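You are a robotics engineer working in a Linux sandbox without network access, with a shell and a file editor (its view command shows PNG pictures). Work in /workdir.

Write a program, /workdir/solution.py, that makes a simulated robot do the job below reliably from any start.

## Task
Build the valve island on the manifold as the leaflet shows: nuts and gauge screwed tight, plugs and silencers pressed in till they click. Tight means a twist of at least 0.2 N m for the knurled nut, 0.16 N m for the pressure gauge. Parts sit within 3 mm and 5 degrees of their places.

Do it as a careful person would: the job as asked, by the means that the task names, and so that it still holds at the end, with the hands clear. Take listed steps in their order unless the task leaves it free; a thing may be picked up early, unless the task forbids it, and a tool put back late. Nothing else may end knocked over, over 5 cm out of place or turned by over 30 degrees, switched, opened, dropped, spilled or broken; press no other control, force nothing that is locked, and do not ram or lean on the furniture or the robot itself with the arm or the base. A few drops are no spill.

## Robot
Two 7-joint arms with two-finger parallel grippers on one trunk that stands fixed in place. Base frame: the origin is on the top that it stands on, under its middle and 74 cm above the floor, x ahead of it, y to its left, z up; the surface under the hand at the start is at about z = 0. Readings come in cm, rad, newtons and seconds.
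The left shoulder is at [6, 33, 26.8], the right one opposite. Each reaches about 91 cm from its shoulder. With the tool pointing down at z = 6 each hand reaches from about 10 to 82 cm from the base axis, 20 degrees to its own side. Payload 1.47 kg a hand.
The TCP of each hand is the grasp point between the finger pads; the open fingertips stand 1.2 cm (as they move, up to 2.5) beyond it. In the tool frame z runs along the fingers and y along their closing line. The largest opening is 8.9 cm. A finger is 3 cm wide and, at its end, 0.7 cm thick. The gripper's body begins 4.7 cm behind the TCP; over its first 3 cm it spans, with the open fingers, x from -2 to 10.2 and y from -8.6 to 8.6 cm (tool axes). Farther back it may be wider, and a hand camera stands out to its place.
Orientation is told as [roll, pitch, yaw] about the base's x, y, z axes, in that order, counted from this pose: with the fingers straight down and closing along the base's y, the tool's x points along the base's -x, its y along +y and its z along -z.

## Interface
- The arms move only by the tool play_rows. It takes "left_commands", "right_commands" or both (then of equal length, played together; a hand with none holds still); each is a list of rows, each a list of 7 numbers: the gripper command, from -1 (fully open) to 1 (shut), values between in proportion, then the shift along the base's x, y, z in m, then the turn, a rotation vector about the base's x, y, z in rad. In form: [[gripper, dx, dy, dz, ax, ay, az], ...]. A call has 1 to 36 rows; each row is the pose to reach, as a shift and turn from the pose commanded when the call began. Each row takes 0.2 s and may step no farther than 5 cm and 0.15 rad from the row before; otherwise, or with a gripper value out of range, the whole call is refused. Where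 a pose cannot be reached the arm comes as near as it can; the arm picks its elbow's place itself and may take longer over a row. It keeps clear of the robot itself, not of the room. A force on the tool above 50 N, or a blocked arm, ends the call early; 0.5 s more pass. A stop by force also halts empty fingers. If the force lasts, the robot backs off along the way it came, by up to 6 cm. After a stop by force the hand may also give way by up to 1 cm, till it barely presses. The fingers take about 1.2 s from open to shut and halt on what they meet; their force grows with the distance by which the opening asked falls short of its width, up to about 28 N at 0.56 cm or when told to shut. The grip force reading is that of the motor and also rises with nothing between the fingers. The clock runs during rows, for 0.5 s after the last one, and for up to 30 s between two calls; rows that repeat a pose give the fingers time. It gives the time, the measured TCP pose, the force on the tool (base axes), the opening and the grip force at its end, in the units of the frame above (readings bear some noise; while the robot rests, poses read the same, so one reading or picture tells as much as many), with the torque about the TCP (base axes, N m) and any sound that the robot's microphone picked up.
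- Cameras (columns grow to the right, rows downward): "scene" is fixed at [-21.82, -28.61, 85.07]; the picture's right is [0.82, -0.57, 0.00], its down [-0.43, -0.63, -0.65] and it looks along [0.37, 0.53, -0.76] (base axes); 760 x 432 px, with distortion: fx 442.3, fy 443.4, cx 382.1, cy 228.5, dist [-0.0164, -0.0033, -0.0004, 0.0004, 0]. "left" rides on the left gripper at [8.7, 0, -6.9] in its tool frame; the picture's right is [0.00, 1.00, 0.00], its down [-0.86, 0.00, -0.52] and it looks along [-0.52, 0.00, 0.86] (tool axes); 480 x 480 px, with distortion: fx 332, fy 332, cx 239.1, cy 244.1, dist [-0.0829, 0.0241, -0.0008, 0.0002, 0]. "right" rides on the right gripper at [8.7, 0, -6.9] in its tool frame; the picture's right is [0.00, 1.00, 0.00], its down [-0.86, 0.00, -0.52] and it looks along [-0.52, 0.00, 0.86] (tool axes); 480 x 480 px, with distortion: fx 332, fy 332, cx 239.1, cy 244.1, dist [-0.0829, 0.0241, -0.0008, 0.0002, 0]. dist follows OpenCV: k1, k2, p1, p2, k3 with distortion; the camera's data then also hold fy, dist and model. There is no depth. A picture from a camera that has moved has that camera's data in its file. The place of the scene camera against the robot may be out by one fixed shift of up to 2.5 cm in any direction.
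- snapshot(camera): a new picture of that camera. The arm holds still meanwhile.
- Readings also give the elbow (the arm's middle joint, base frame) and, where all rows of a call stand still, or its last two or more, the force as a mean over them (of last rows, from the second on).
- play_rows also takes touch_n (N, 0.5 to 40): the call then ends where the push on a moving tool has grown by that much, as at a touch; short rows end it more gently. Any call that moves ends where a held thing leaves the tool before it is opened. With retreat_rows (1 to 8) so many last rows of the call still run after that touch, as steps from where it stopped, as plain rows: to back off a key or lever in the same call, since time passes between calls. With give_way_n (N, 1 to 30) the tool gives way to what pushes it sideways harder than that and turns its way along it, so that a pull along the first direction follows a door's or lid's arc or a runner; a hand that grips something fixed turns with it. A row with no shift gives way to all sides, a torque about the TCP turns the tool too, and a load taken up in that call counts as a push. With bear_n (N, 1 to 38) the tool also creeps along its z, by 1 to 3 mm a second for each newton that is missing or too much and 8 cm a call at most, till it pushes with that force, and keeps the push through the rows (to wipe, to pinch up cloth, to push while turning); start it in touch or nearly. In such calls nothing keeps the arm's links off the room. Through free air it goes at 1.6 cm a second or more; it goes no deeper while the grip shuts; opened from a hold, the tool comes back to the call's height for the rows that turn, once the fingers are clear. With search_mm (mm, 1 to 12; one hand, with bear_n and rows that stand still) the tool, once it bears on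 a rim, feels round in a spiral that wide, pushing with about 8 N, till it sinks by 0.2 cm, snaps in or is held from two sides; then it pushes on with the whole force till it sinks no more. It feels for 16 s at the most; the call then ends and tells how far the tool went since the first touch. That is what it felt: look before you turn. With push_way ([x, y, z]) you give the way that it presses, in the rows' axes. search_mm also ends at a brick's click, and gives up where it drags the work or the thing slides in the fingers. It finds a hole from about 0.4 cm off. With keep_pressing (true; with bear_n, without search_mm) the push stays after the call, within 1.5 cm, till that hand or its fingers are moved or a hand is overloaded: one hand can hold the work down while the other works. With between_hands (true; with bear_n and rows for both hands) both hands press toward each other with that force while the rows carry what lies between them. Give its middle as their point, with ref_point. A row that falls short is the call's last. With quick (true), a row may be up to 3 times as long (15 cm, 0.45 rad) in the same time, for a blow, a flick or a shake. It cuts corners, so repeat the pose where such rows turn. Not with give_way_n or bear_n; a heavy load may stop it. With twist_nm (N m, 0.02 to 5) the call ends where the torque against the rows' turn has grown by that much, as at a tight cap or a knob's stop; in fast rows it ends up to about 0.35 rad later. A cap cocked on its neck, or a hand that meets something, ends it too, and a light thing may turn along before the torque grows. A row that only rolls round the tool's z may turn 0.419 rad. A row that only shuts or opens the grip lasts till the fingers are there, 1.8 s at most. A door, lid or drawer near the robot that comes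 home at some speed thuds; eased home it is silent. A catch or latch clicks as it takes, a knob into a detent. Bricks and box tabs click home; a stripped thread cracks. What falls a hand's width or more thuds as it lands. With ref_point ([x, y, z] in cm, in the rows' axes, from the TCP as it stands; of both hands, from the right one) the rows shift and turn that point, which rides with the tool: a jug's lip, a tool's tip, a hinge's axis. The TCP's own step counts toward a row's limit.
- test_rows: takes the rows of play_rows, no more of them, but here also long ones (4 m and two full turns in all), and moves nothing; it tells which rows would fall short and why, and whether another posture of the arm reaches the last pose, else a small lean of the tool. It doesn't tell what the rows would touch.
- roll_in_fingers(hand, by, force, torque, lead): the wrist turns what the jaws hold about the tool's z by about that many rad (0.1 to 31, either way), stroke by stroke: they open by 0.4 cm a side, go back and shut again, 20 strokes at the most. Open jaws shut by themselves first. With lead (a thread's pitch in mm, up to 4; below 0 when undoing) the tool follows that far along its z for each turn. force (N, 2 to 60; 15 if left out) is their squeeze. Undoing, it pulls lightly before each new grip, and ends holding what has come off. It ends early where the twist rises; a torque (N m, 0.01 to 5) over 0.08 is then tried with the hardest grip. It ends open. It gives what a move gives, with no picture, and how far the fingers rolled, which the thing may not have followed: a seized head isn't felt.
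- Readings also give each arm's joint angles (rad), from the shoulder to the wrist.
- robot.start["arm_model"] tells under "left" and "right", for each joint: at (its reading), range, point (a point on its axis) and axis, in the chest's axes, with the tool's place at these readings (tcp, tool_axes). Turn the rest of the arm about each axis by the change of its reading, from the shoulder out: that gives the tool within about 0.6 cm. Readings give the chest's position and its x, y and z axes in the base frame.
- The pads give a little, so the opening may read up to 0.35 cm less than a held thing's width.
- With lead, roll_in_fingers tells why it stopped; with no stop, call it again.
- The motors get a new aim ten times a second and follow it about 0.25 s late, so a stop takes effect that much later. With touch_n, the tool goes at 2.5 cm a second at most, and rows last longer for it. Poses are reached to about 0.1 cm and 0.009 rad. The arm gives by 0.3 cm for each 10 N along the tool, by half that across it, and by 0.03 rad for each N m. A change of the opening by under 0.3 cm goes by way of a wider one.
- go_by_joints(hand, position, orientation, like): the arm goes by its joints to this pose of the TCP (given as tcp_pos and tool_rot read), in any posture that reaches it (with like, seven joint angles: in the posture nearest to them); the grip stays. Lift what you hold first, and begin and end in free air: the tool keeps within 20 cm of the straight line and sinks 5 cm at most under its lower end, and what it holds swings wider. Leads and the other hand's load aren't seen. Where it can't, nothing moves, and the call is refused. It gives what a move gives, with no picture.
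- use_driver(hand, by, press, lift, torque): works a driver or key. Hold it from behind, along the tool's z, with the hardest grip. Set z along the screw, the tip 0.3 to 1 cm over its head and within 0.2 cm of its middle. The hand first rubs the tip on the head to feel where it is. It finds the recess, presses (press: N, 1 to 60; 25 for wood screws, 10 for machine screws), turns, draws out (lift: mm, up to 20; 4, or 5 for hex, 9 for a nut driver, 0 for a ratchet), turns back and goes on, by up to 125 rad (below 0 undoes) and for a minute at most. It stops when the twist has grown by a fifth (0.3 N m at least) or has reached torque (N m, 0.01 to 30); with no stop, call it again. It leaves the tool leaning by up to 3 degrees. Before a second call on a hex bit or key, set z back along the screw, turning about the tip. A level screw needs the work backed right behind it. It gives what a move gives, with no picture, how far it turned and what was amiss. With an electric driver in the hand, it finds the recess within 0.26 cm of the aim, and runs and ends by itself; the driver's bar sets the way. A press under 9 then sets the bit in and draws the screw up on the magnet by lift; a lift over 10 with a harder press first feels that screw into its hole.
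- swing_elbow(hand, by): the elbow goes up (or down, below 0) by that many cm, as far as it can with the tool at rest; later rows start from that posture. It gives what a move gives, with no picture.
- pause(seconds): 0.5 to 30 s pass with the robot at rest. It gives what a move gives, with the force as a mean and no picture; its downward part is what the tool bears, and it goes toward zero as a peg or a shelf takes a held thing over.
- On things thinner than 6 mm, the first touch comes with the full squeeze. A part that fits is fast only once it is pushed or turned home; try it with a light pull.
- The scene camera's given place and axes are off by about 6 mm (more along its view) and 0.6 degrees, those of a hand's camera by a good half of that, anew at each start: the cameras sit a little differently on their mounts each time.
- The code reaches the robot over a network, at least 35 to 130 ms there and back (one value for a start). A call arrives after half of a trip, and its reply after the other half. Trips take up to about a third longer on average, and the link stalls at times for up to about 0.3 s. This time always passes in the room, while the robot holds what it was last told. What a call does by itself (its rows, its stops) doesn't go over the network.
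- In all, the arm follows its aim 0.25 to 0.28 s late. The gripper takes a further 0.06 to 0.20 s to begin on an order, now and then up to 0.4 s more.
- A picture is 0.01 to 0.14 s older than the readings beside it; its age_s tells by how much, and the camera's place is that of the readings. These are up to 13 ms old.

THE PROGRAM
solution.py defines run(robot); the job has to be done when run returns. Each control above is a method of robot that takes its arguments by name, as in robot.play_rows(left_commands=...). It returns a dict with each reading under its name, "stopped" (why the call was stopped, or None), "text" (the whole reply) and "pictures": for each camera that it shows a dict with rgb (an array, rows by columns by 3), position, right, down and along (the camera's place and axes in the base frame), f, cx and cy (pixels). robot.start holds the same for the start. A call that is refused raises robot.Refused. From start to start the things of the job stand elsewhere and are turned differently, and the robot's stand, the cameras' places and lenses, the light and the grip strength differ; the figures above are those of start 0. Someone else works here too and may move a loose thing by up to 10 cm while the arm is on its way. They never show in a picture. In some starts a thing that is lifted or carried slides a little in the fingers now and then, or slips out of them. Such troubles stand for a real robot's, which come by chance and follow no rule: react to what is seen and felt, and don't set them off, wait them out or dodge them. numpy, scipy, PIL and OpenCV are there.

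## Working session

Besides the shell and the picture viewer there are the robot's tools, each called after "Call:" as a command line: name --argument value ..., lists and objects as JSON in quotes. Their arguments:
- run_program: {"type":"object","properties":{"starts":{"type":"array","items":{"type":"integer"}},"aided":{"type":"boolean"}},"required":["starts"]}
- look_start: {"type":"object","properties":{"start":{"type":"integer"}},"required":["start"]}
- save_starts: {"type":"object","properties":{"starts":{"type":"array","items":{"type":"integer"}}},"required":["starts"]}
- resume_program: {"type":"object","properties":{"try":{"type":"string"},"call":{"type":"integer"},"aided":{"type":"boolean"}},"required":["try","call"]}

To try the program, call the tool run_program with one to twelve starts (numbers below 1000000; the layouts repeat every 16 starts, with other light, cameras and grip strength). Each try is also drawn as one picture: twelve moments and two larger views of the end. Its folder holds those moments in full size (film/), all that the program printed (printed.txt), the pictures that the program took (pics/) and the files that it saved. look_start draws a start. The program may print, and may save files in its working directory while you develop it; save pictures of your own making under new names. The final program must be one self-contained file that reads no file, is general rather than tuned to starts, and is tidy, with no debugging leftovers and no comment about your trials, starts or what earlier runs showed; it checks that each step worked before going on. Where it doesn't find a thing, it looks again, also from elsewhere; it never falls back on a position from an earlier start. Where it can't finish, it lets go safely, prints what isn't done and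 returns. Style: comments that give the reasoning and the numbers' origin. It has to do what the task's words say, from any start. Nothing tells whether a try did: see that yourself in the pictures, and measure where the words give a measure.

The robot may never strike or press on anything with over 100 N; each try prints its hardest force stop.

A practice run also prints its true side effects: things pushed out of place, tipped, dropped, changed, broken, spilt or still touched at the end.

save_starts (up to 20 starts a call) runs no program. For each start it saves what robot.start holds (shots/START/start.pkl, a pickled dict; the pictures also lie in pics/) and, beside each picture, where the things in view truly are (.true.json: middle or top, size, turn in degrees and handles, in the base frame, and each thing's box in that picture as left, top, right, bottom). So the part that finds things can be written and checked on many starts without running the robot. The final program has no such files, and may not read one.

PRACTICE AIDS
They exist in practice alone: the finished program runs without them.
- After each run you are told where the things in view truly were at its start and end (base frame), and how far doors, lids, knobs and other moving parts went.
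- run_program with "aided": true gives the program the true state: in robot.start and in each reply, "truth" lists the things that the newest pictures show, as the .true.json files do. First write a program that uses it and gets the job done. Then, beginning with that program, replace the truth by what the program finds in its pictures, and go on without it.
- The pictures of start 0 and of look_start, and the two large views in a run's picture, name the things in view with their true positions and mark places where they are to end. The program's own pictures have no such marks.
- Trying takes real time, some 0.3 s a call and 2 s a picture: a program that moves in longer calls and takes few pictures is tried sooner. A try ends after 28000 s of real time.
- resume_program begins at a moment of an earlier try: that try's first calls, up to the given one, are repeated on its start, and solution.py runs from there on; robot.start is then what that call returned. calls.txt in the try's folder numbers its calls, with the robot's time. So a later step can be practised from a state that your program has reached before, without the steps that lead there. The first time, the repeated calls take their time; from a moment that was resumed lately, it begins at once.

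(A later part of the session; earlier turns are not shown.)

```bash
cd /workdir/dev/src; cat 00_head* 05_debug* 10_geometry* 20_arm*
```

```text
"""Builds the valve island that the leaflet shows."""
import collections
import functools
import itertools
import math
import re

import cv2
import numpy as np
from scipy import ndimage
from scipy.optimize import least_squares
from scipy.sparse import csgraph
from scipy.spatial import cKDTree
from scipy.spatial.transform import Rotation


class Trouble(Exception):
    """A step did not work out. Whoever catches this looks again and tries another way."""


import pickle, time, os, traceback
np.set_printoptions(precision=2, suppress=True, linewidth=200)
_LOG = [None]; _N = [0]; _T = [0.0]; _VERBOSE = False
def log(*a):
    if _LOG[0] is None: _LOG[0] = open('log.txt', 'w')
    _LOG[0].write('%6.1f ' % _T[0] + ' '.join(('%.2f' % v) if isinstance(v, (float, np.floating)) else str(v) for v in a) + '\n'); _LOG[0].flush()
def log_reply(hand, what):
    L = hand.cell.reply; h = hand.name; _T[0] = L['time']
    extra = [l for l in L['text'].split('\n') if not l.startswith(('time', 'left_', 'right_', 'chest', 'left joints', 'right joints', 'head pan', 'stopped', 'truth'))]
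    log('    ', h[0], what, L[h + '_tcp_pos'], 'err', hand.pose[:3, 3] - hand.aim[:3, 3], 'F', L[h + '_ft_force'], 'Tz', L[h + '_torque'][2], 'op', L[h + '_opening'], L[h + '_grip_force'], 'q3,7', L[h + '_joint angles'][2], L[h + '_joint angles'][6], (L['stopped'] or '')[:110], str(extra)[:300] if extra else '')
def log_picture(cell, name, reply, why, picture):
    d = {k: v for k, v in cell.reply.items() if k not in ('text', 'pictures', 'arm_model')}
    p = dict(reply['pictures'][name]); p['rgb'] = cv2.imencode('.png', p['rgb'])[1]
    d.update(truth=reply.get('truth'), pic=p, cam=name, why=why, pose=picture.pose, hold=[(h.held and KINDS.index(h.held.kind), h.hold) for h in cell.hands])
    pickle.dump(d, open('p%03d_%s.pkl' % (_N[0], why.replace(' ', '_')), 'wb')); log('   picture', _N[0], name, why); picture.number = _N[0]; picture.truth = reply.get('truth'); _N[0] += 1
def log_pose(T):
    return '%s yaw %.1f tilt %.1f' % (T[:3, 3], math.degrees(yaw_of(T)), math.degrees(tilt_of(T)))


def log_truth(part, picture, pose=None):
    pose = part.pose if pose is None else pose
    mid = apply(pose, part.kind.shape.middle)
    near = [t for t in getattr(picture, 'truth', None) or [] if all(w in t['name'] for w in part.kind.name.split())]
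    if not near: return ''
    t = min(near, key=lambda t: np.linalg.norm(mid - t['centre']))
    return 'TRUTH off %s dyaw %.1f tilt %.1f/%s' % (mid - t['centre'], math.degrees(wrap(yaw_of(pose) - math.radians(t['yaw'] + 90))), math.degrees(tilt_of(pose)), t['tilt'])
def log_plan(plan):
    if plan.hand is None: return 'no plan'
    return '%s cost %.1f w%.1f ' % (plan.hand.name, plan.cost, plan.faces.width) + ' | '.join('%.1f at %s lean %.0f open %.1f q %s' % (a.cost, a.way[0][:3, 3], math.degrees(lean_of(a.way[0])), a.opening, a.joints) for a in plan.accesses)
# --------------------------------------------------------------------------------------
# Poses are 4 x 4 matrices, lengths are in cm and angles in rad.
# --------------------------------------------------------------------------------------
X, Y, Z = np.eye(3)
FINGERS_DOWN = np.diag([-1.0, 1.0, -1.0, 1.0])  # the tool at roll = pitch = yaw = 0


def turn(axis, angle):
    """Pose (or a stack of them) that turns about a unit axis through the origin."""
    angle = np.asarray(angle, float)[..., None, None]
    x, y, z = axis
    k = np.array([[0, -z, y, 0], [z, 0, -x, 0], [-y, x, 0, 0], [0, 0, 0, 0]], float)
    return np.eye(4) + np.sin(angle) * k + (1 - np.cos(angle)) * (k @ k)


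def shift(vector):
    """Pose (or a stack of them) that shifts by a vector."""
    vector = np.asarray(vector, float)
    pose = np.tile(np.eye(4), vector.shape[:-1] + (1, 1))
    pose[..., :3, 3] = vector
    return pose


def turn_by(rotation_vector):
    angle = np.linalg.norm(rotation_vector)
    return turn(np.asarray(rotation_vector) / angle, angle) if angle > 1e-12 else np.eye(4)


def turn_about(point, rotation_vector):
    return shift(point) @ turn_by(rotation_vector) @ shift(-np.asarray(point, float))


def flat(x, y, z=0.0, yaw=0.0):
    """Pose of something that stands upright."""
    return shift((x, y, z)) @ turn(Z, yaw)


def frame(x_axis, y_axis, z_axis, origin=(0, 0, 0)):
    pose = shift(origin)
    pose[:3, :3] = np.column_stack([x_axis, y_axis, z_axis])
    return pose


def pointing(z_axis, origin=(0, 0, 0)):
    """Some pose whose z axis lies along the given direction."""
    z_axis = unit(z_axis)
    x_axis = unit(np.cross(Y if abs(z_axis[1]) < 0.9 else X, z_axis))
    return frame(x_axis, np.cross(z_axis, x_axis), z_axis, origin)


def inverse(pose):
    return np.linalg.inv(pose)


def apply(pose, points):
    """Points (n x 3, or one) taken through a pose or through each of a stack of poses."""
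    points = np.asarray(points, float)
    if points.ndim == 1:
        return pose[..., :3, :3] @ points + pose[..., :3, 3]
    return points @ np.swapaxes(pose[..., :3, :3], -1, -2) + pose[..., None, :3, 3]


def unit(vector):
    vector = np.asarray(vector, float)
    return vector / np.maximum(np.linalg.norm(vector, axis=-1, keepdims=True), 1e-12)


def wrap(angle):
    return (angle + math.pi) % (2 * math.pi) - math.pi


def yaw_of(pose):
    return math.atan2(pose[1, 0], pose[0, 0])


def tilt_of(pose):
    """Angle between a pose's z axis and the vertical."""
    return np.arccos(np.clip(pose[..., 2, 2], -1, 1))


def lean_of(tool):
    """Angle between the fingers and straight down."""
    return math.pi - tilt_of(tool)


def difference(goal, pose):
    """Shift and rotation vector (base axes) that take a pose to the goal."""
    spin = Rotation.from_matrix(goal[..., :3, :3] @ np.swapaxes(pose[..., :3, :3], -1, -2))
    return goal[..., :3, 3] - pose[..., :3, 3], spin.as_rotvec()


def moved(pose, by=(0, 0, 0), spin=(0, 0, 0)):
    """The pose shifted, and turned about its own origin, both in base axes."""
    return shift(by) @ turn_about(pose[:3, 3], spin) @ pose


def tool_pose(position, roll=0.0, pitch=0.0, yaw=0.0):
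    """Pose of the tool from its position and orientation as the robot tells them."""
    return shift(position) @ turn(Z, yaw) @ turn(Y, pitch) @ turn(X, roll) @ FINGERS_DOWN


class Solid:
    """Something to keep clear of: a box or an upright cylinder, and the gap that it is owed."""

    def __init__(self, pose, half, gap, cylinder=False):
        self.pose, self.half, self.gap, self.cylinder = pose, np.array(half, float), gap, cylinder
        self.to_own = inverse(pose)
        extent = np.abs(pose[:3, :3]) @ self.half + gap
        self.low, self.high = pose[:3, 3] - extent, pose[:3, 3] + extent

    @classmethod
    def between(cls, low, high, gap, pose=np.eye(4), cylinder=False):
        low, high = np.array(low, float), np.array(high, float)
        return cls(pose @ shift((low + high) / 2), (high - low) / 2, gap, cylinder)

    @classmethod
    def capsule(cls, a, b, radius):
        a, b = np.array(a, float), np.array(b, float)
        return cls(pointing(b - a, (a + b) / 2), (0, 0, np.linalg.norm(b - a) / 2), radius)

    def distance(self, points):
        """How far the points are outside the solid and its gap; below 0 within."""
        own = np.abs(apply(self.to_own, points))
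        x, y, z = (own[..., i] - self.half[i] for i in range(3))
        if self.cylinder:
            x, y = np.hypot(own[..., 0], own[..., 1]) - self.half[0], -np.inf
        outside = np.sqrt(np.maximum(x, 0) ** 2 + np.maximum(y, 0) ** 2 + np.maximum(z, 0) ** 2)
        return outside + np.minimum(np.maximum(np.maximum(x, y), z), 0) - self.gap


AMPLE = 3.0  # more clearance than this makes no difference to a choice


def clearance(centres, radii, solids):
    """Least distance from each of n sets of balls (n x m x 3) to the solids, AMPLE at most."""
    least = np.full(len(centres), AMPLE)
    reach = radii[:, None] + AMPLE
    low, high = centres.min(0) - reach, centres.max(0) + reach
    for solid in solids:
        near = ((high > solid.low) & (low < solid.high)).all(1)
        if near.any():
            least = np.minimum(least, (solid.distance(centres[:, near]) - radii[near]).min(1))
    return least


def balls_along(a, b, radius):
    """Rows [x, y, z, radius] of balls that fill a capsule to within a seventh of its radius."""
    count = math.ceil(np.linalg.norm(np.subtract(b, a)) / radius) + 1
    return np.column_stack([np.linspace(a, b, count), np.full(count, radius)])


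def moved_balls(pose, balls):
    return np.column_stack([apply(pose, balls[:, :3]), balls[:, 3]])


# --------------------------------------------------------------------------------------
# The robot's shape and kinematics. Sizes not given with the task are measured off pictures.
# --------------------------------------------------------------------------------------
FULL_OPENING = 8.9

# Capsules round the right arm's links with all joints at 0, from the arm's foot:
# (joints before the link, one end, other end, radius). The left arm is its mirror image.
LINKS = (
    (0, (0, 0, 0), (0, 0, 15), 5.2), (1, (0, 0, 15), (0, 0, 26.7), 5.0),
    (2, (0, 0, 26.7), (0, 7.5, 26.7), 5.0), (2, (0, 7.5, 26.7), (0, 7.5, 38), 5.0),
    (2, (0, 7.5, 38), (0, 0, 38), 5.0), (2, (0, 0, 38), (0, 0, 45), 4.8),
    (3, (0, 0, 45), (0, 0, 50), 4.6), (3, (0, 0, 50), (5.25, 0, 56), 4.6),
    (4, (5.25, 0, 56), (5.25, -7.5, 56), 4.6), (4, (5.25, -7.5, 56), (-2.5, -7.5, 63), 4.6),
    (4, (-2.5, -7.5, 63), (-2.5, 0, 63), 4.6), (4, (-2.5, 0, 63), (-2.5, 0, 74), 4.6),
    (5, (-2.5, 0, 74), (-2.5, -6, 82), 3.8), (5, (-2.5, -6, 82), (-2.5, -6, 90.3), 3.8),
    (6, (-2.5, -6, 90.3), (-2.5, 2, 90.3), 4.5), (6, (-2.5, 1, 90.3), (-10.1, 0, 90), 4.5),
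    (6, (-10.1, 0, 88.5), (-10.1, 0, 97), 4.5), (7, (-10.1, 0, 97), (-10.1, 0, 102), 4.2),
)
ROBOT_GAP = 1.2  # the robot itself stops about 1 cm short of its own body

# Foot, neck, bracket and pole of the mast between the arms, and the arms' foot plates and cables.
FIXED_BODY = [
    Solid.between((-5, -5, 0), (5, 5, 4), 0.9, cylinder=True),
    Solid.between((-3.6, -3.6, 4), (3.6, 3.6, 8.5), 0.9, cylinder=True),
    Solid.between((-11, -2.8, 8.4), (7.4, 2.8, 10.7), 0.5),
    Solid.capsule((-0.3, 0, 10.6), (-21, 0, 80), 1.7 + ROBOT_GAP),
] + [solid for y in (-33, 33) for solid in (
    Solid.between((-0.4, y - 6.4, 0), (12.4, y + 6.4, 1.0), 0.6, cylinder=True),
    Solid.between((-5, y - 3, 0), (2, y + 3, 5), ROBOT_GAP))]
# The arms' columns stay where they are, whatever the joints do.
COLUMNS = [Solid.capsule((6, y, 0), (6, y, 26.7), 5.2 + ROBOT_GAP) for y in (-33, 33)]

MAST_BALLS = np.vstack([
    balls_along((0, 0, 1), (0, 0, 3), 5.0), balls_along((0, 0, 4), (0, 0, 8), 3.8),
    balls_along((-10, 0, 9.5), (5, 0, 9.5), 3.3), balls_along((-0.3, 0, 10.6), (-21, 0, 80), 2.4)])
FOOT_BALLS = np.array([(6 + 4.6 * math.cos(a), y + 4.6 * math.sin(a), 0.5, 2.0)
                       for a in np.arange(16) * math.pi / 8 for y in (-33, 33)]
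                      + [(x, y, 3, 3.0) for x in (-3, 0) for y in (-33, 33)])


def fingertip(opening):
    """How far the fingertips stand beyond the TCP: they swing on 5.5 cm links."""
    return math.sqrt(5.5 ** 2 - (opening / 2 - 0.82) ** 2) - 2.98


@functools.lru_cache(maxsize=None)
def hand_balls(opening):
    """Balls that fill the gripper and its camera, in the tool's frame."""
    tip, pad = fingertip(opening), opening / 2
    hinge = (0, min(pad + 4.4, 7.9), tip - 7.1)
    finger = np.vstack([
        balls_along((-1.15, pad + 0.35, tip - 0.35), (1.15, pad + 0.35, tip - 0.35), 0.38),
        *(balls_along((x, pad + 0.35, tip - 0.8), (x, pad + 0.35, tip - 3.6), 0.42)
          for x in (-1.15, 1.15)),
        balls_along((0, pad + 0.7, tip - 1.5), (0, pad + 0.9, tip - 4.2), 0.85),
        balls_along((0, pad + 1.6, tip - 4.9), hinge, 0.85),
        balls_along(hinge, (0, 4, -8.5), 1.0),
        [(0, 2.6, -7.4, 2.7), (0, 1.5, -10.5, 3.8), (0, 1.5, -14, 3.8), (-4, 1, -9.9, 2.0)]])
    middle = [(0, 0, -7.4, 2.7), (8.9, 0, -8.2, 2.2), (6, 0, -10.3, 1.5), (0, 5, -16.5, 1.6)]
    return np.vstack([finger, finger * (1, -1, 1, 1), middle])


# A few large balls round the same gripper do for keeping it off the robot's own arms.
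HAND_HULL = np.array([(0, 0, -1, 3.5), (0, 4.5, -5.5, 3.2), (0, -4.5, -5.5, 3.2), (0, 0, -10, 5.4),
                      (8.9, 0, -8.2, 3.2)])

# Ways of holding the arm, in order of preference: (third joint, wrist turned over). With the
# third joint at 0 the arm lies in one upright plane, which takes the least room.
POSTURES = ((0.0, False), (0.6, False), (-0.6, False), (0.5, True), (-0.5, True),
            (1.2, False), (-1.2, False))


class Kinematics:
    """One arm's joints and links, for whole stacks of poses at a time."""

    def __init__(self, start, name):
        model = start["arm_model"][name]
        chest = frame(*start["chest axes"], start["chest position"])
        self.limits = np.array(model["range"]) + (0.06, -0.06)
        self.points = apply(chest, model["point"])
        self.axes = unit(np.array(model["axis"]) @ chest[:3, :3].T)
        tool = chest @ frame(*model["tool_axes"], model["tcp"])
        tool[:3, :3] = Rotation.from_matrix(tool[:3, :3]).as_matrix()

        # The model is given at the present readings: turn it back to all joints at 0.
        back = self.links(-np.array([model["at"]]))[:, 0]
        self.axes = np.array([pose[:3, :3] @ axis for pose, axis in zip(back, self.axes)])
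        self.points = np.array([apply(pose, point) for pose, point in zip(back, self.points)])
        self.tool = back[7] @ tool
        self.foot = self.points[0] * (1, 1, 0)
        self.side = np.sign(self.foot[1])
        mirror = (1, -self.side, 1)
        self.capsules = [(link, self.foot + np.multiply(a, mirror),
                          self.foot + np.multiply(b, mirror), radius)
                         for link, a, b, radius in LINKS]
        balls = [(link, ball) for link, a, b, radius in self.capsules
                 for ball in balls_along(a, b, radius)]
        balls += [(8, (*apply(self.tool, ball[:3]), ball[3])) for ball in HAND_HULL]
        self.ball_link = np.array([link for link, _ in balls])
        self.ball = np.array([ball for _, ball in balls])

    def links(self, joints):
        """For n sets of joint angles, how each of the 8 links has moved (8 x n x 4 x 4)."""
        poses = [np.tile(np.eye(4), (len(joints), 1, 1))]
        for point, axis, angle in zip(self.points, self.axes, joints.T):
            own = turn(axis, angle)
            own[:, :3, 3] = point - own[:, :3, :3] @ point
            poses.append(poses[-1] @ own)
        return np.array(poses)

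    def forward(self, joints):
        return self.links(np.atleast_2d(joints))[7] @ self.tool

    def solve(self, goals, posture=POSTURES[0], seed=None):
        """Joint angles for a stack of tool poses, by damped Newton steps; and which are valid."""
        third, turned_over = posture
        if seed is None:
            wrist = apply(goals, (0, 0, -24)) - self.foot
            joints = np.tile([0, -0.2, third, 2.2, 0, 1.1, 0], (len(goals), 1))
            joints[:, 0] = np.arctan2(wrist[:, 1], wrist[:, 0]) * self.axes[0, 2] - third
            if turned_over:
                joints[:, 4:6] = (math.copysign(2.7, -third), -1.0)
            own = inverse(self.forward(joints)) @ goals
            joints[:, 6] = np.arctan2(own[:, 1, 0] - own[:, 0, 1], own[:, 0, 0] + own[:, 1, 1])
            joints[:, 6] *= np.sign(self.axes[6] @ self.tool[:3, 2])
        else:
            joints = np.array(np.broadcast_to(seed, (len(goals), 7)))
        free = [0, 1, 3, 4, 5, 6]
        lever = 20.0  # cm per rad, to weigh turns against shifts
        open_ = np.arange(len(goals))
        for _ in range(25):
            links = self.links(joints[open_])
            tools = links[7] @ self.tool
            by, spin = difference(goals[open_], tools)
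            error = np.hstack([by, lever * spin])
            axes = np.stack([links[i][:, :3, :3] @ self.axes[i] for i in free], 1)
            points = np.stack([apply(links[i], self.points[i]) for i in free], 1)
            rates = np.concatenate([np.cross(axes, tools[:, None, :3, 3] - points), lever * axes], 2)
            step = np.linalg.solve(rates @ rates.transpose(0, 2, 1) + 0.3 * np.eye(6),
                                   rates @ error[..., None])[..., 0]
            step *= np.minimum(1, 0.5 / np.maximum(np.abs(step).max(1, keepdims=True), 1e-9))
            joints[np.ix_(open_, free)] += step
            open_ = open_[np.abs(error).max(1) > 0.005]
            if not len(open_):
                break
        middle = self.limits.mean(1)
        joints = middle + wrap(joints - middle)
        valid = ((joints > self.limits[:, 0]) & (joints < self.limits[:, 1])).all(1)
        valid &= joints[:, 3] > 0.75  # the elbow is straight at 0.4 and goes soft and slow near it
        valid[open_] = False
        return joints, valid

    def centres(self, joints):
        """Where the balls that fill the links are, for n sets of joint angles (n x m x 3)."""
        links = self.links(joints)
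        return np.concatenate([apply(links[min(link, 7)], self.ball[self.ball_link == link, :3])
                               for link in range(9)], 1)

    def clearance(self, joints, solids):
        """Least distance of the links from the solids, and of the wrist and hand from the arm."""
        centres = self.centres(joints)
        radii, link = self.ball[:, 3], self.ball_link
        moving = (link >= 2) & (link <= 7)
        least = clearance(centres[:, moving], radii[moving], solids)
        for inner, outer in ((link <= 2, link >= 6), ((link == 3) | (link == 4), link == 8)):
            apart = np.linalg.norm(centres[:, inner, None] - centres[:, None, outer], axis=-1)
            apart -= radii[inner, None] + radii[outer] + 0.3
            least = np.minimum(least, apart.min((1, 2)))
        return least

    def solids(self, joints):
        """The arm at these joint angles, as the other arm has to see it."""
        links = self.links(np.array([joints]))[:, 0]
        solids = [Solid.capsule(apply(links[link], a), apply(links[link], b), radius + ROBOT_GAP)
                  for link, a, b, radius in self.capsules]
        return solids + [Solid(links[7] @ self.tool @ shift(ball[:3]), (0, 0, 0), ball[3] + 2.5)
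                         for ball in HAND_HULL]
```

```bash
cd /workdir/dev/src; cat 30_picture* 32_colours* 33_shapes* 35_kinds*
```

```text
# --------------------------------------------------------------------------------------
# Pictures
# --------------------------------------------------------------------------------------
# Logarithms of red, green and blue to lightness, yellowness and greenness.
OPPONENTS = np.array([[1 / 3, 1, -0.5], [1 / 3, 0, 1], [1 / 3, -1, -0.5]], np.float32)

# The corners of a solid that just encloses the ball of radius 1.
BALL = 1.13 * unit([corner for corner in itertools.product((-1, 0, 1), repeat=3) if any(corner)])


def camera_pose(data):
    pose = frame(data["right"], data["down"], data["along"], data["position"])
    pose[:3, :3] = Rotation.from_matrix(pose[:3, :3]).as_matrix()
    return pose


def sample(image, pixels):
    """An image's values between its pixels."""
    pixels = np.asarray(pixels, np.float32)
    rows = pixels if pixels.ndim == 3 else pixels.reshape(1, -1, 2)
    values = cv2.remap(image, rows, None, cv2.INTER_LINEAR, borderMode=cv2.BORDER_REPLICATE)
    return values.reshape(pixels.shape[:-1] + image.shape[2:])


class Picture:
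    """A hand camera's picture with its pose and lens, and the pixels that the robot leaves clear."""

    def __init__(self, data, tool, mount):
        self.rgb, self.tool, self.pose = data["rgb"], tool, tool @ mount
        self.focal = np.array([data["f"], data.get("fy", data["f"])])
        self.centre = np.array([data["cx"], data["cy"]])
        self.distortion = np.array(data.get("dist", np.zeros(5)), float)
        self.clear = np.zeros(self.rgb.shape[:2], np.uint8)
        self.clear[2:-30, 2:-2] = 1  # the gripper's body shows in the last rows
        # In logarithms a contrast is the same in light and in shade; the 20 keeps grain down.
        self.tones = np.log(self.rgb.astype(np.float32) + 20)

    @property
    def eye(self):
        return self.pose[:3, 3]

    def project(self, points):
        """Pixels of points in the base frame; far outside the picture for those behind it."""
        own = (np.asarray(points) - self.eye) @ self.pose[:3, :3]
        depth = np.maximum(own[..., 2], 1e-3)
        x, y = own[..., 0] / depth, own[..., 1] / depth
        r2 = np.minimum(x * x + y * y, 2.0)  # the lens formula folds back beyond the picture
        k1, k2, p1, p2, k3 = self.distortion
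        radial = 1 + r2 * (k1 + r2 * (k2 + r2 * k3))
        bent = np.stack([x * radial + 2 * p1 * x * y + p2 * (r2 + 2 * x * x),
                         y * radial + 2 * p2 * x * y + p1 * (r2 + 2 * y * y)], -1)
        return np.clip(self.centre + self.focal * bent, -2e4, 2e4)

    def on_level(self, pixels, height):
        """Where the rays through these pixels meet a level plane."""
        pixels = np.asarray(pixels, float)
        lens = np.array([[self.focal[0], 0, self.centre[0]], [0, self.focal[1], self.centre[1]],
                         [0, 0, 1]])
        straight = cv2.undistortPoints(pixels.reshape(-1, 1, 2), lens, self.distortion)[:, 0]
        rays = np.column_stack([straight, np.ones(len(straight))]) @ self.pose[:3, :3].T
        points = self.eye + rays * ((height - self.eye[2]) / np.minimum(rays[:, 2:], -1e-3))
        return points.reshape(pixels.shape[:-1] + (3,))

    def ground(self):
        """For each fourth pixel, the point of the table's plane that it looks at."""
        height, width = self.clear.shape
        return self.on_level(np.dstack(np.meshgrid(np.arange(2, width, 4), np.arange(2, height, 4))), 0)

    def level_view(self, low, high, height, step):
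        """Pixels that show a grid (x down, y across) on a level plane, and the grid's points."""
        x, y = np.meshgrid(*(np.arange(a, b, step) for a, b in zip(low, high)), indexing="ij")
        points = np.stack([x, y, np.full_like(x, height)], -1).astype(np.float32)
        return self.project(points), points

    def shows(self, pixels):
        return sample(self.clear, pixels) > 0

    def scale_at(self, point):
        """Pixels to the cm at a point."""
        return self.focal[0] / max((point - self.eye) @ self.pose[:3, 2], 1.0)

    def hide(self, balls):
        """Marks the pixels behind some balls (rows of x, y, z and radius) as not clear."""
        corners = balls[:, None, :3] + balls[:, None, 3:] * BALL
        depths = (corners - self.eye) @ self.pose[:3, 2]
        for outline, depth in zip(self.project(corners), depths):
            if (depth > 1.0).sum() > 13:
                hull = cv2.convexHull(np.round(outline[depth > 1.0]).astype(np.int32))
                cv2.fillConvexPoly(self.clear, hull, 0)

    def balance(self, expected, last):
        """Takes all colours relative to the table's nearby, which rids them of the camera's
        cast and exposure and of broad shadows, and rates them as each material.

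        `expected` tells what each pixel should show. Returns the table's colour; where too
        little of it shows, that is the `last` one of this camera.
        """
        colours = cv2.GaussianBlur(self.tones, (0, 0), 0.7) @ OPPONENTS
        on_table, on_plate = ((expected == MATERIAL[name]) & (self.clear > 0) for name in ("table", "plate"))
        table = last
        if on_table.mean() > 0.04 or last is None:
            # The table is the yellowest of the broad surfaces: close in on it from that side.
            chosen = colours[on_table if on_table.any() else ~on_table][::16]
            table = chosen[np.argsort(chosen[:, 1])[int(0.7 * len(chosen))]]
            for _ in range(4):
                table = np.median(chosen[np.abs(chosen - table)[:, 1] < 0.07], 0)
        self.colours = colours - local_colour(colours, on_table, table)
        self.costs = np.dstack([material_cost(self.colours, name) for name in MATERIALS])
        self.costs[..., MATERIAL["table"]] = ground_cost(self.colours)
        if on_plate.sum() > 400:  # a nut is often only a little lighter than the plate next to it
            plate = local_colour(colours, on_plate, np.median(colours[on_plate], 0))
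            self.costs[..., MATERIAL["plate"]] = ground_cost(colours - plate)
        return table


# Lightness, yellowness and greenness of each material against the table: (mean, spread).
MATERIALS = {
    "table": ((0.0, 0.0, 0.0), (0.10, 0.018, 0.012)),
    "paper": ((0.2, -0.13, -0.04), (0.22, 0.035, 0.02)),
    "plate": ((-0.4, -0.28, -0.03), (0.2, 0.04, 0.02)),
    "metal": ((0.22, -0.185, -0.033), (0.3, 0.06, 0.028)),
    "steel": ((-0.6, -0.23, -0.03), (0.28, 0.045, 0.018)),
    "white": ((0.22, -0.138, -0.03), (0.28, 0.028, 0.02)),
    "label": ((-0.25, -0.08, -0.005), (0.28, 0.04, 0.013)),
    "grey": ((-0.08, -0.16, -0.02), (0.33, 0.055, 0.017)),
    "black": ((-0.58, -0.15, -0.037), (0.28, 0.065, 0.018)),
    "hole": ((-1.0, -0.2, -0.07), (0.24, 0.3, 0.05)),
    "gold": ((-0.15, 0.56, 0.155), (0.32, 0.18, 0.07)),
    "brass": ((-0.3, 0.16, 0.04), (0.42, 0.14, 0.04)),
    "blue": ((-0.35, -0.82, -0.02), (0.3, 0.29, 0.045)),
    "navy": ((-0.5, -0.36, -0.06), (0.25, 0.18, 0.025)),
    "orange": ((0.0, 0.5, -0.02), (0.18, 0.3, 0.055)),
}
SHADE = ((-0.35, -0.015, 0.0), (0.25, 0.025, 0.015))
# Glossy parts turn pale where they mirror a lamp.
GLARE = {"gold": ((0.3, 0.15, 0.02), (0.15, 0.15, 0.05)), "black": ((0.0, -0.17, -0.04), (0.2, 0.04, 0.015))}
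MATERIAL = {name: index for index, name in enumerate(MATERIALS)}
UNKNOWN = len(MATERIALS)


def colour_cost(colours, mean, spread):
    """Minus the log likelihood of each colour, with long tails."""
    off = (colours - np.float32(mean)) / np.float32(spread)
    return 4 * np.log1p(np.einsum("...i,...i", off, off) / 8) + float(np.log(spread).sum())


def ground_cost(colours):
    """The same for an even surface that the colours are relative to, in light or in shade."""
    return np.minimum(colour_cost(colours, *MATERIALS["table"]), colour_cost(colours, *SHADE) + 0.5)


def material_cost(colours, name):
    cost = colour_cost(colours, *MATERIALS[name])
    return np.minimum(cost, colour_cost(colours, *GLARE[name]) + 2) if name in GLARE else cost


def local_colour(colours, likely, usual):
    """How the colour of a broad surface drifts over the picture, from where it likely shows."""
    small, likely = colours[2::4, 2::4], likely[2::4, 2::4]
    nearby = np.broadcast_to(usual, small.shape)
    for spread in ((0.6, 0.04, 0.04), (0.3, 0.03, 0.03)):
        weight = likely * np.exp(-0.5 * (((small - nearby) / spread) ** 2).sum(-1))
        total = cv2.GaussianBlur(np.dstack([weight[..., None] * (small - usual), weight]), (0, 0), 6)
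        nearby = usual + total[..., :3] / (total[..., 3:] + 0.01)
    return cv2.resize(nearby.astype(np.float32), colours.shape[1::-1])


# --------------------------------------------------------------------------------------
# What the things look like. All sizes are measured off close, calibrated pictures.
# --------------------------------------------------------------------------------------
class Prism:
    """A convex piece of a thing: a polygon drawn out along the z axis of a pose."""

    def __init__(self, material, pose, polygon, length, rounding=0.0):
        self.material, self.length, self.rounding = material, length, rounding
        self.base, self.axis = pose[:3, 3], pose[:3, 2]
        bottom = apply(pose, np.column_stack([polygon, np.zeros(len(polygon))]))
        top = bottom + length * self.axis
        self.corners = np.vstack([bottom, top])
        self.round = len(polygon) > 8
        along = np.roll(bottom, -1, 0) - bottom
        sides = unit(np.cross(along, self.axis))
        # An edge: its start, its run, the normals of its two faces, and whether it is sharp.
        self.edges = []
        for low, high, run, side, last in zip(bottom, top, along, sides, np.roll(sides, 1, 0)):
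            self.edges.append((high, run, self.axis, side if length else self.axis, True))
            if length:
                self.edges.append((low, run, -self.axis, side, True))
                self.edges.append((low, high - low, last, side, not self.round))


def rod(material, base, axis, length, diameter, sides=28, rounding=0.0):
    angles = 2 * math.pi * np.arange(sides) / sides
    polygon = diameter / 2 * np.column_stack([np.cos(angles), np.sin(angles)])
    return Prism(material, pointing(axis, base), polygon, length, rounding)


def block(material, base, axis, length, width, depth, rounding=0.0):
    polygon = np.array([(-1, -1), (1, -1), (1, 1), (-1, 1)]) * (width / 2, depth / 2)
    return Prism(material, pointing(axis, base), polygon, length, rounding)


class Shape:
    """A body, and pieces or flat marks that stand on its faces or on one another."""

    def __init__(self, *prisms, spacing=0.25):
        self.prisms = prisms
        self.materials = np.array([MATERIAL[prism.material] for prism in prisms])
        self.marks = np.array([not prism.length and np.ptp(prism.corners, axis=0).max() < 1.5
                               for prism in prisms])
        self.corners = np.vstack([prism.corners for prism in prisms])
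        # About the most that each material can show of itself, in cm2.
        self.areas = np.bincount(self.materials, [np.sort(np.ptp(prism.corners, axis=0))[1:].prod()
                                                  * (1.4 if prism.length else 0.8) for prism in prisms], UNKNOWN)
        self.middle = (self.corners.min(0) + self.corners.max(0)) / 2
        self.radius = np.linalg.norm(self.corners - self.middle, axis=1).max()
        rows = []
        for index, prism in enumerate(prisms):
            for start, run, one, other, sharp in prism.edges:
                length = np.linalg.norm(run)
                count = math.ceil(length / spacing)
                for part in (np.arange(count) + 0.5) / count:
                    rows.append((start + part * run, run / length, one, other, sharp,
                                 prism.rounding, length / count, index))
        (self.points, self.runs, self.normals, self.other_normals, self.sharp, self.roundings,
         self.lengths, self.owners) = (np.array(column) for column in zip(*rows))
        # A large thing may reach behind the camera, so its outline needs points all along.
        outlines = [np.vstack([prism.corners, self.points[(self.owners == index) & (self.radius > 10)]])
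                    for index, prism in enumerate(prisms)]
        self.outlines, self.first = np.vstack(outlines), np.cumsum([0] + [len(o) for o in outlines])

    def order(self, eye):
        """The prisms from back to front, for an eye given in the shape's own frame."""
        rest = range(1, len(self.prisms))
        front = [i for i in rest if (eye - self.prisms[i].base) @ self.prisms[i].axis > 0]
        return [i for i in reversed(rest) if i not in front and self.prisms[i].length] + [0] + front

    def paint(self, canvas, pose, picture, values, corner=(0, 0), scale=1.0):
        """Paints each prism's value where it shows. The canvas may be a scaled cut-out."""
        points = apply(pose, self.outlines)
        ahead = (points - picture.eye) @ picture.pose[:3, 2] > 0.5
        pixels = np.round((picture.project(points) - corner) * scale * 8).astype(np.int32)
        for i in self.order(apply(inverse(pose), picture.eye)):
            own = slice(*self.first[i:i + 2])
            if ahead[own].any():
                cv2.fillConvexPoly(canvas, cv2.convexHull(pixels[own][ahead[own]]), int(values[i]), shift=3)

    def edges(self, pose, picture):
        """Points on the edges that the picture should show, their directions and lengths."""
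        eye = apply(inverse(pose), picture.eye)
        sight = unit(eye - self.points)
        one, other = ((normals * sight).sum(1) > 0 for normals in (self.normals, self.other_normals))
        outline = one != other
        # A rounded edge shows where the sight grazes it, or else halfway round.
        corner = self.normals + self.other_normals
        corner /= (corner * self.normals).sum(1, keepdims=True)
        grazed = unit(np.cross(self.runs, sight))
        grazed *= np.sign((grazed * corner).sum(1, keepdims=True))
        outward = np.where(outline[:, None], grazed, unit(corner))
        points = apply(pose, self.points + self.roundings[:, None] * (outward - corner))
        order = self.order(eye)
        depth = np.zeros(len(self.prisms), int)
        depth[order] = 1 + np.arange(len(order))
        canvas = np.zeros_like(picture.clear)
        self.paint(canvas, pose, picture, depth)
        pixels = picture.project(points)
        keep = (outline | (one & self.sharp)) & picture.shows(pixels)
        keep &= sample(canvas, np.round(pixels)) <= depth[self.owners]
        return points[keep], self.runs[keep] @ pose[:3, :3].T, self.lengths[keep]


# A part's frame: upright as it is fitted, the origin under its body, x away from the robot.
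def valve_shape(colour):
    return Shape(block(colour, (0, 0, 0), Z, 2.98, 8.36, 2.56, rounding=0.07),
                 rod("hole", (2.4, 0, 2.98), Z, 0, 0.92), rod("hole", (2.4, 0, 0), -Z, 0, 0.92),
                 rod("grey", (0.4, 0, 2.98), Z, 0.42, 0.46),
                 *(rod("black", (-4.18, 0, z), -X, 0.46, 0.87) for z in (0.8, 2.2)))


COIL_SHAPE = Shape(block("black", (0, 0, 0), Z, 2.75, 7.58, 2.79),
                   rod("hole", (2.2, 0, 2.75), Z, 0, 0.86), rod("hole", (2.2, 0, 0), -Z, 0, 0.86),
                   block("hole", (-2.4, 0, 2.75), Z, 0, 0.88, 1.27),
                   *(block("label", (1.0, y, 1.4), y * Y, 0, 1.0, 3.05) for y in (-1.4, 1.4)))
PLUG_SHAPE = Shape(block("grey", (0, 0, 0.78), Z, 2.39, 2.4, 2.2, rounding=0.19),
                   block("black", (0, 0, 0.78), -Z, 0.78, 0.75, 1.15),
                   rod("black", (-1.2, 0, 2.0), -X, 1.07, 1.39, sides=6),
                   rod("orange", (0, 0, 3.17), Z, 0, 0.58))
NUT_SHAPE = Shape(rod("steel", (0, 0, 0.5), Z, 1.1, 2.64), rod("metal", (0, 0, 0.5), -Z, 0, 2.64),
                  rod("steel", (0, 0, 0.5), -Z, 0.5, 1.6), rod("brass", (0, 0, 0), -Z, 0, 1.16),
                  *(rod(material, (0, 0, 1.6), Z, 0, diameter)
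                    for material, diameter in (("metal", 2.64), ("brass", 1.16), ("brass", 0.82))))
SILENCER_SHAPE = Shape(rod("white", (0, 0, 1.73), Z, 2.45, 1.6), rod("white", (0, 0, 4.18), Z, 0.28, 1.34),
                       rod("navy", (0, 0, 1.73), -Z, 0.35, 1.6), rod("navy", (0, 0, 1.38), -Z, 1.38, 0.74))
GAUGE_SHAPE = Shape(rod("black", (0, 0, 1.92), Z, 1.96, 4.2, rounding=0.17),
                    rod("white", (0, 0, 3.88), Z, 0, 3.88), rod("brass", (0, 0, 1.92), -Z, 0.72, 1.4),
                    rod("brass", (0, 0, 1.2), -Z, 1.2, 0.96))

MANIFOLD_TOP = 2.8
STATIONS = (8.4, 2.8, -2.8, -8.4)
STUD_X, STUD_TOP = 2.4, 9.8
PORTS = [(x, y) for y in STATIONS for x in (-1.2, 0, 1.2)]
SILENCER_HOLES = [(2.6, 14.8), (-2.6, 14.8)]
GAUGE_HOLE = (0, -15.0)


MANIFOLD_SHAPE = Shape(block("metal", (0, -0.2, 0), Z, MANIFOLD_TOP, 10.4, 35.6),
                       *(block("metal", (0, y - 0.2, 0.3), y * Y, 2.4, 0.6, 3.8) for y in (-17.8, 17.8)),
                       *(rod("steel", (STUD_X, y, MANIFOLD_TOP), Z, 7.0, 0.8) for y in STATIONS),
                       *(rod("steel", (x, y, MANIFOLD_TOP), Z, 0, 1.1)
                         for x, y in PORTS + SILENCER_HOLES + [GAUGE_HOLE]), spacing=1.0)
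PLATE_TOP = 2.0
PLATE_SHAPE = Shape(block("black", (0, 0, 0), Z, PLATE_TOP, 19.0, 21.0),
                    block("plate", (0, 0, PLATE_TOP), Z, 0, 19.0, 21.0), spacing=1.0)
CARD = turn(Y, 0.52)  # the leaflet leans back from its lower edge
LEAFLET_SHAPE = Shape(Prism("paper", frame(X, Z, -Y, (0, 21.3, 0)),
                            np.array([(0, 0), (19.3, 0), 30.2 * CARD[::2, 2]]), 42.6), spacing=1.5)


# --------------------------------------------------------------------------------------
# The parts
# --------------------------------------------------------------------------------------
def leaning(angle):
    """Which way is down, in its own frame, for a part that has tipped toward its x."""
    return math.sin(angle) * X - math.cos(angle) * Z


class Kind:
    """A kind of part: its looks, and the ways in which it can lie (upright first, then on end)."""

    def __init__(self, name, shape, count, downs, round_=False, contrast=1.0):
        self.name, self.shape, self.count, self.round = name, shape, count, round_
        self.contrast = contrast  # how well its colours stand out, as against the other kinds'
        self.rests = []
        for down in [-Z] + downs:
            pose = np.eye(4)
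            pose[:3, :3] = Rotation.align_vectors([-Z], [down])[0].as_matrix()
            self.rests.append(shift((0, 0, -apply(pose, shape.corners)[:, 2].min())) @ pose)
        self.guesses = [turn(Z, self.yaws(rest, 24)) @ rest for rest in self.rests]
        low, size = shape.corners.min(0), np.ptp(shape.corners, axis=0)
        counts = np.ceil(size / 1.8).astype(int)
        centres = low + (np.indices(counts).reshape(3, -1).T + 0.5) * size / counts
        self.balls = np.insert(centres, 3, 0.4 * np.linalg.norm(size / counts), axis=1)

    def yaws(self, pose, count):
        """Turns about the vertical that make a difference to a part that lies like this."""
        return [0.0] if self.round and abs(pose[2, 2]) > 0.99 else np.arange(count) * math.tau / count

    def solid(self, pose, gap):
        corners = self.shape.corners
        return Solid.between(corners.min(0), corners.max(0), gap, pose, cylinder=self.round)


BLUE_VALVE, GOLD_VALVE = (Kind(f"{colour} valve", valve_shape(colour), 2, [X, Y, -Y, leaning(-3.03)])
                          for colour in ("blue", "gold"))
COIL = Kind("coil", COIL_SHAPE, 4, [X, Y, -Y, -X, Z])
GAUGE = Kind("gauge", GAUGE_SHAPE, 1, [X, Z, leaning(0.92)], round_=True)
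PLUG = Kind("plug", PLUG_SHAPE, 4, [X, Y, -Y, Z, -X, leaning(-0.63), leaning(0.75)])
SILENCER = Kind("silencer", SILENCER_SHAPE, 2, [X, Z], round_=True)
NUT = Kind("nut", NUT_SHAPE, 4, [X, Z], round_=True, contrast=0.3)
KINDS = (BLUE_VALVE, GOLD_VALVE, COIL, GAUGE, PLUG, SILENCER, NUT)


class Part:
    """A part where it was last seen or left."""

    def __init__(self, kind, pose, sharpness=0.0):
        self.kind, self.pose = kind, pose
        self.sharpness = sharpness  # pixels to the cm of the picture that the pose comes from
        self.fitted = False
        self.moves = 0  # how often it has been set down elsewhere

    @property
    def middle(self):
        return apply(self.pose, self.kind.shape.middle)

    def solid(self):
        """A pose is good to about three pixels."""
        return self.kind.solid(self.pose, 0.15 if self.fitted else min(3 / max(self.sharpness, 1), 0.6))
```

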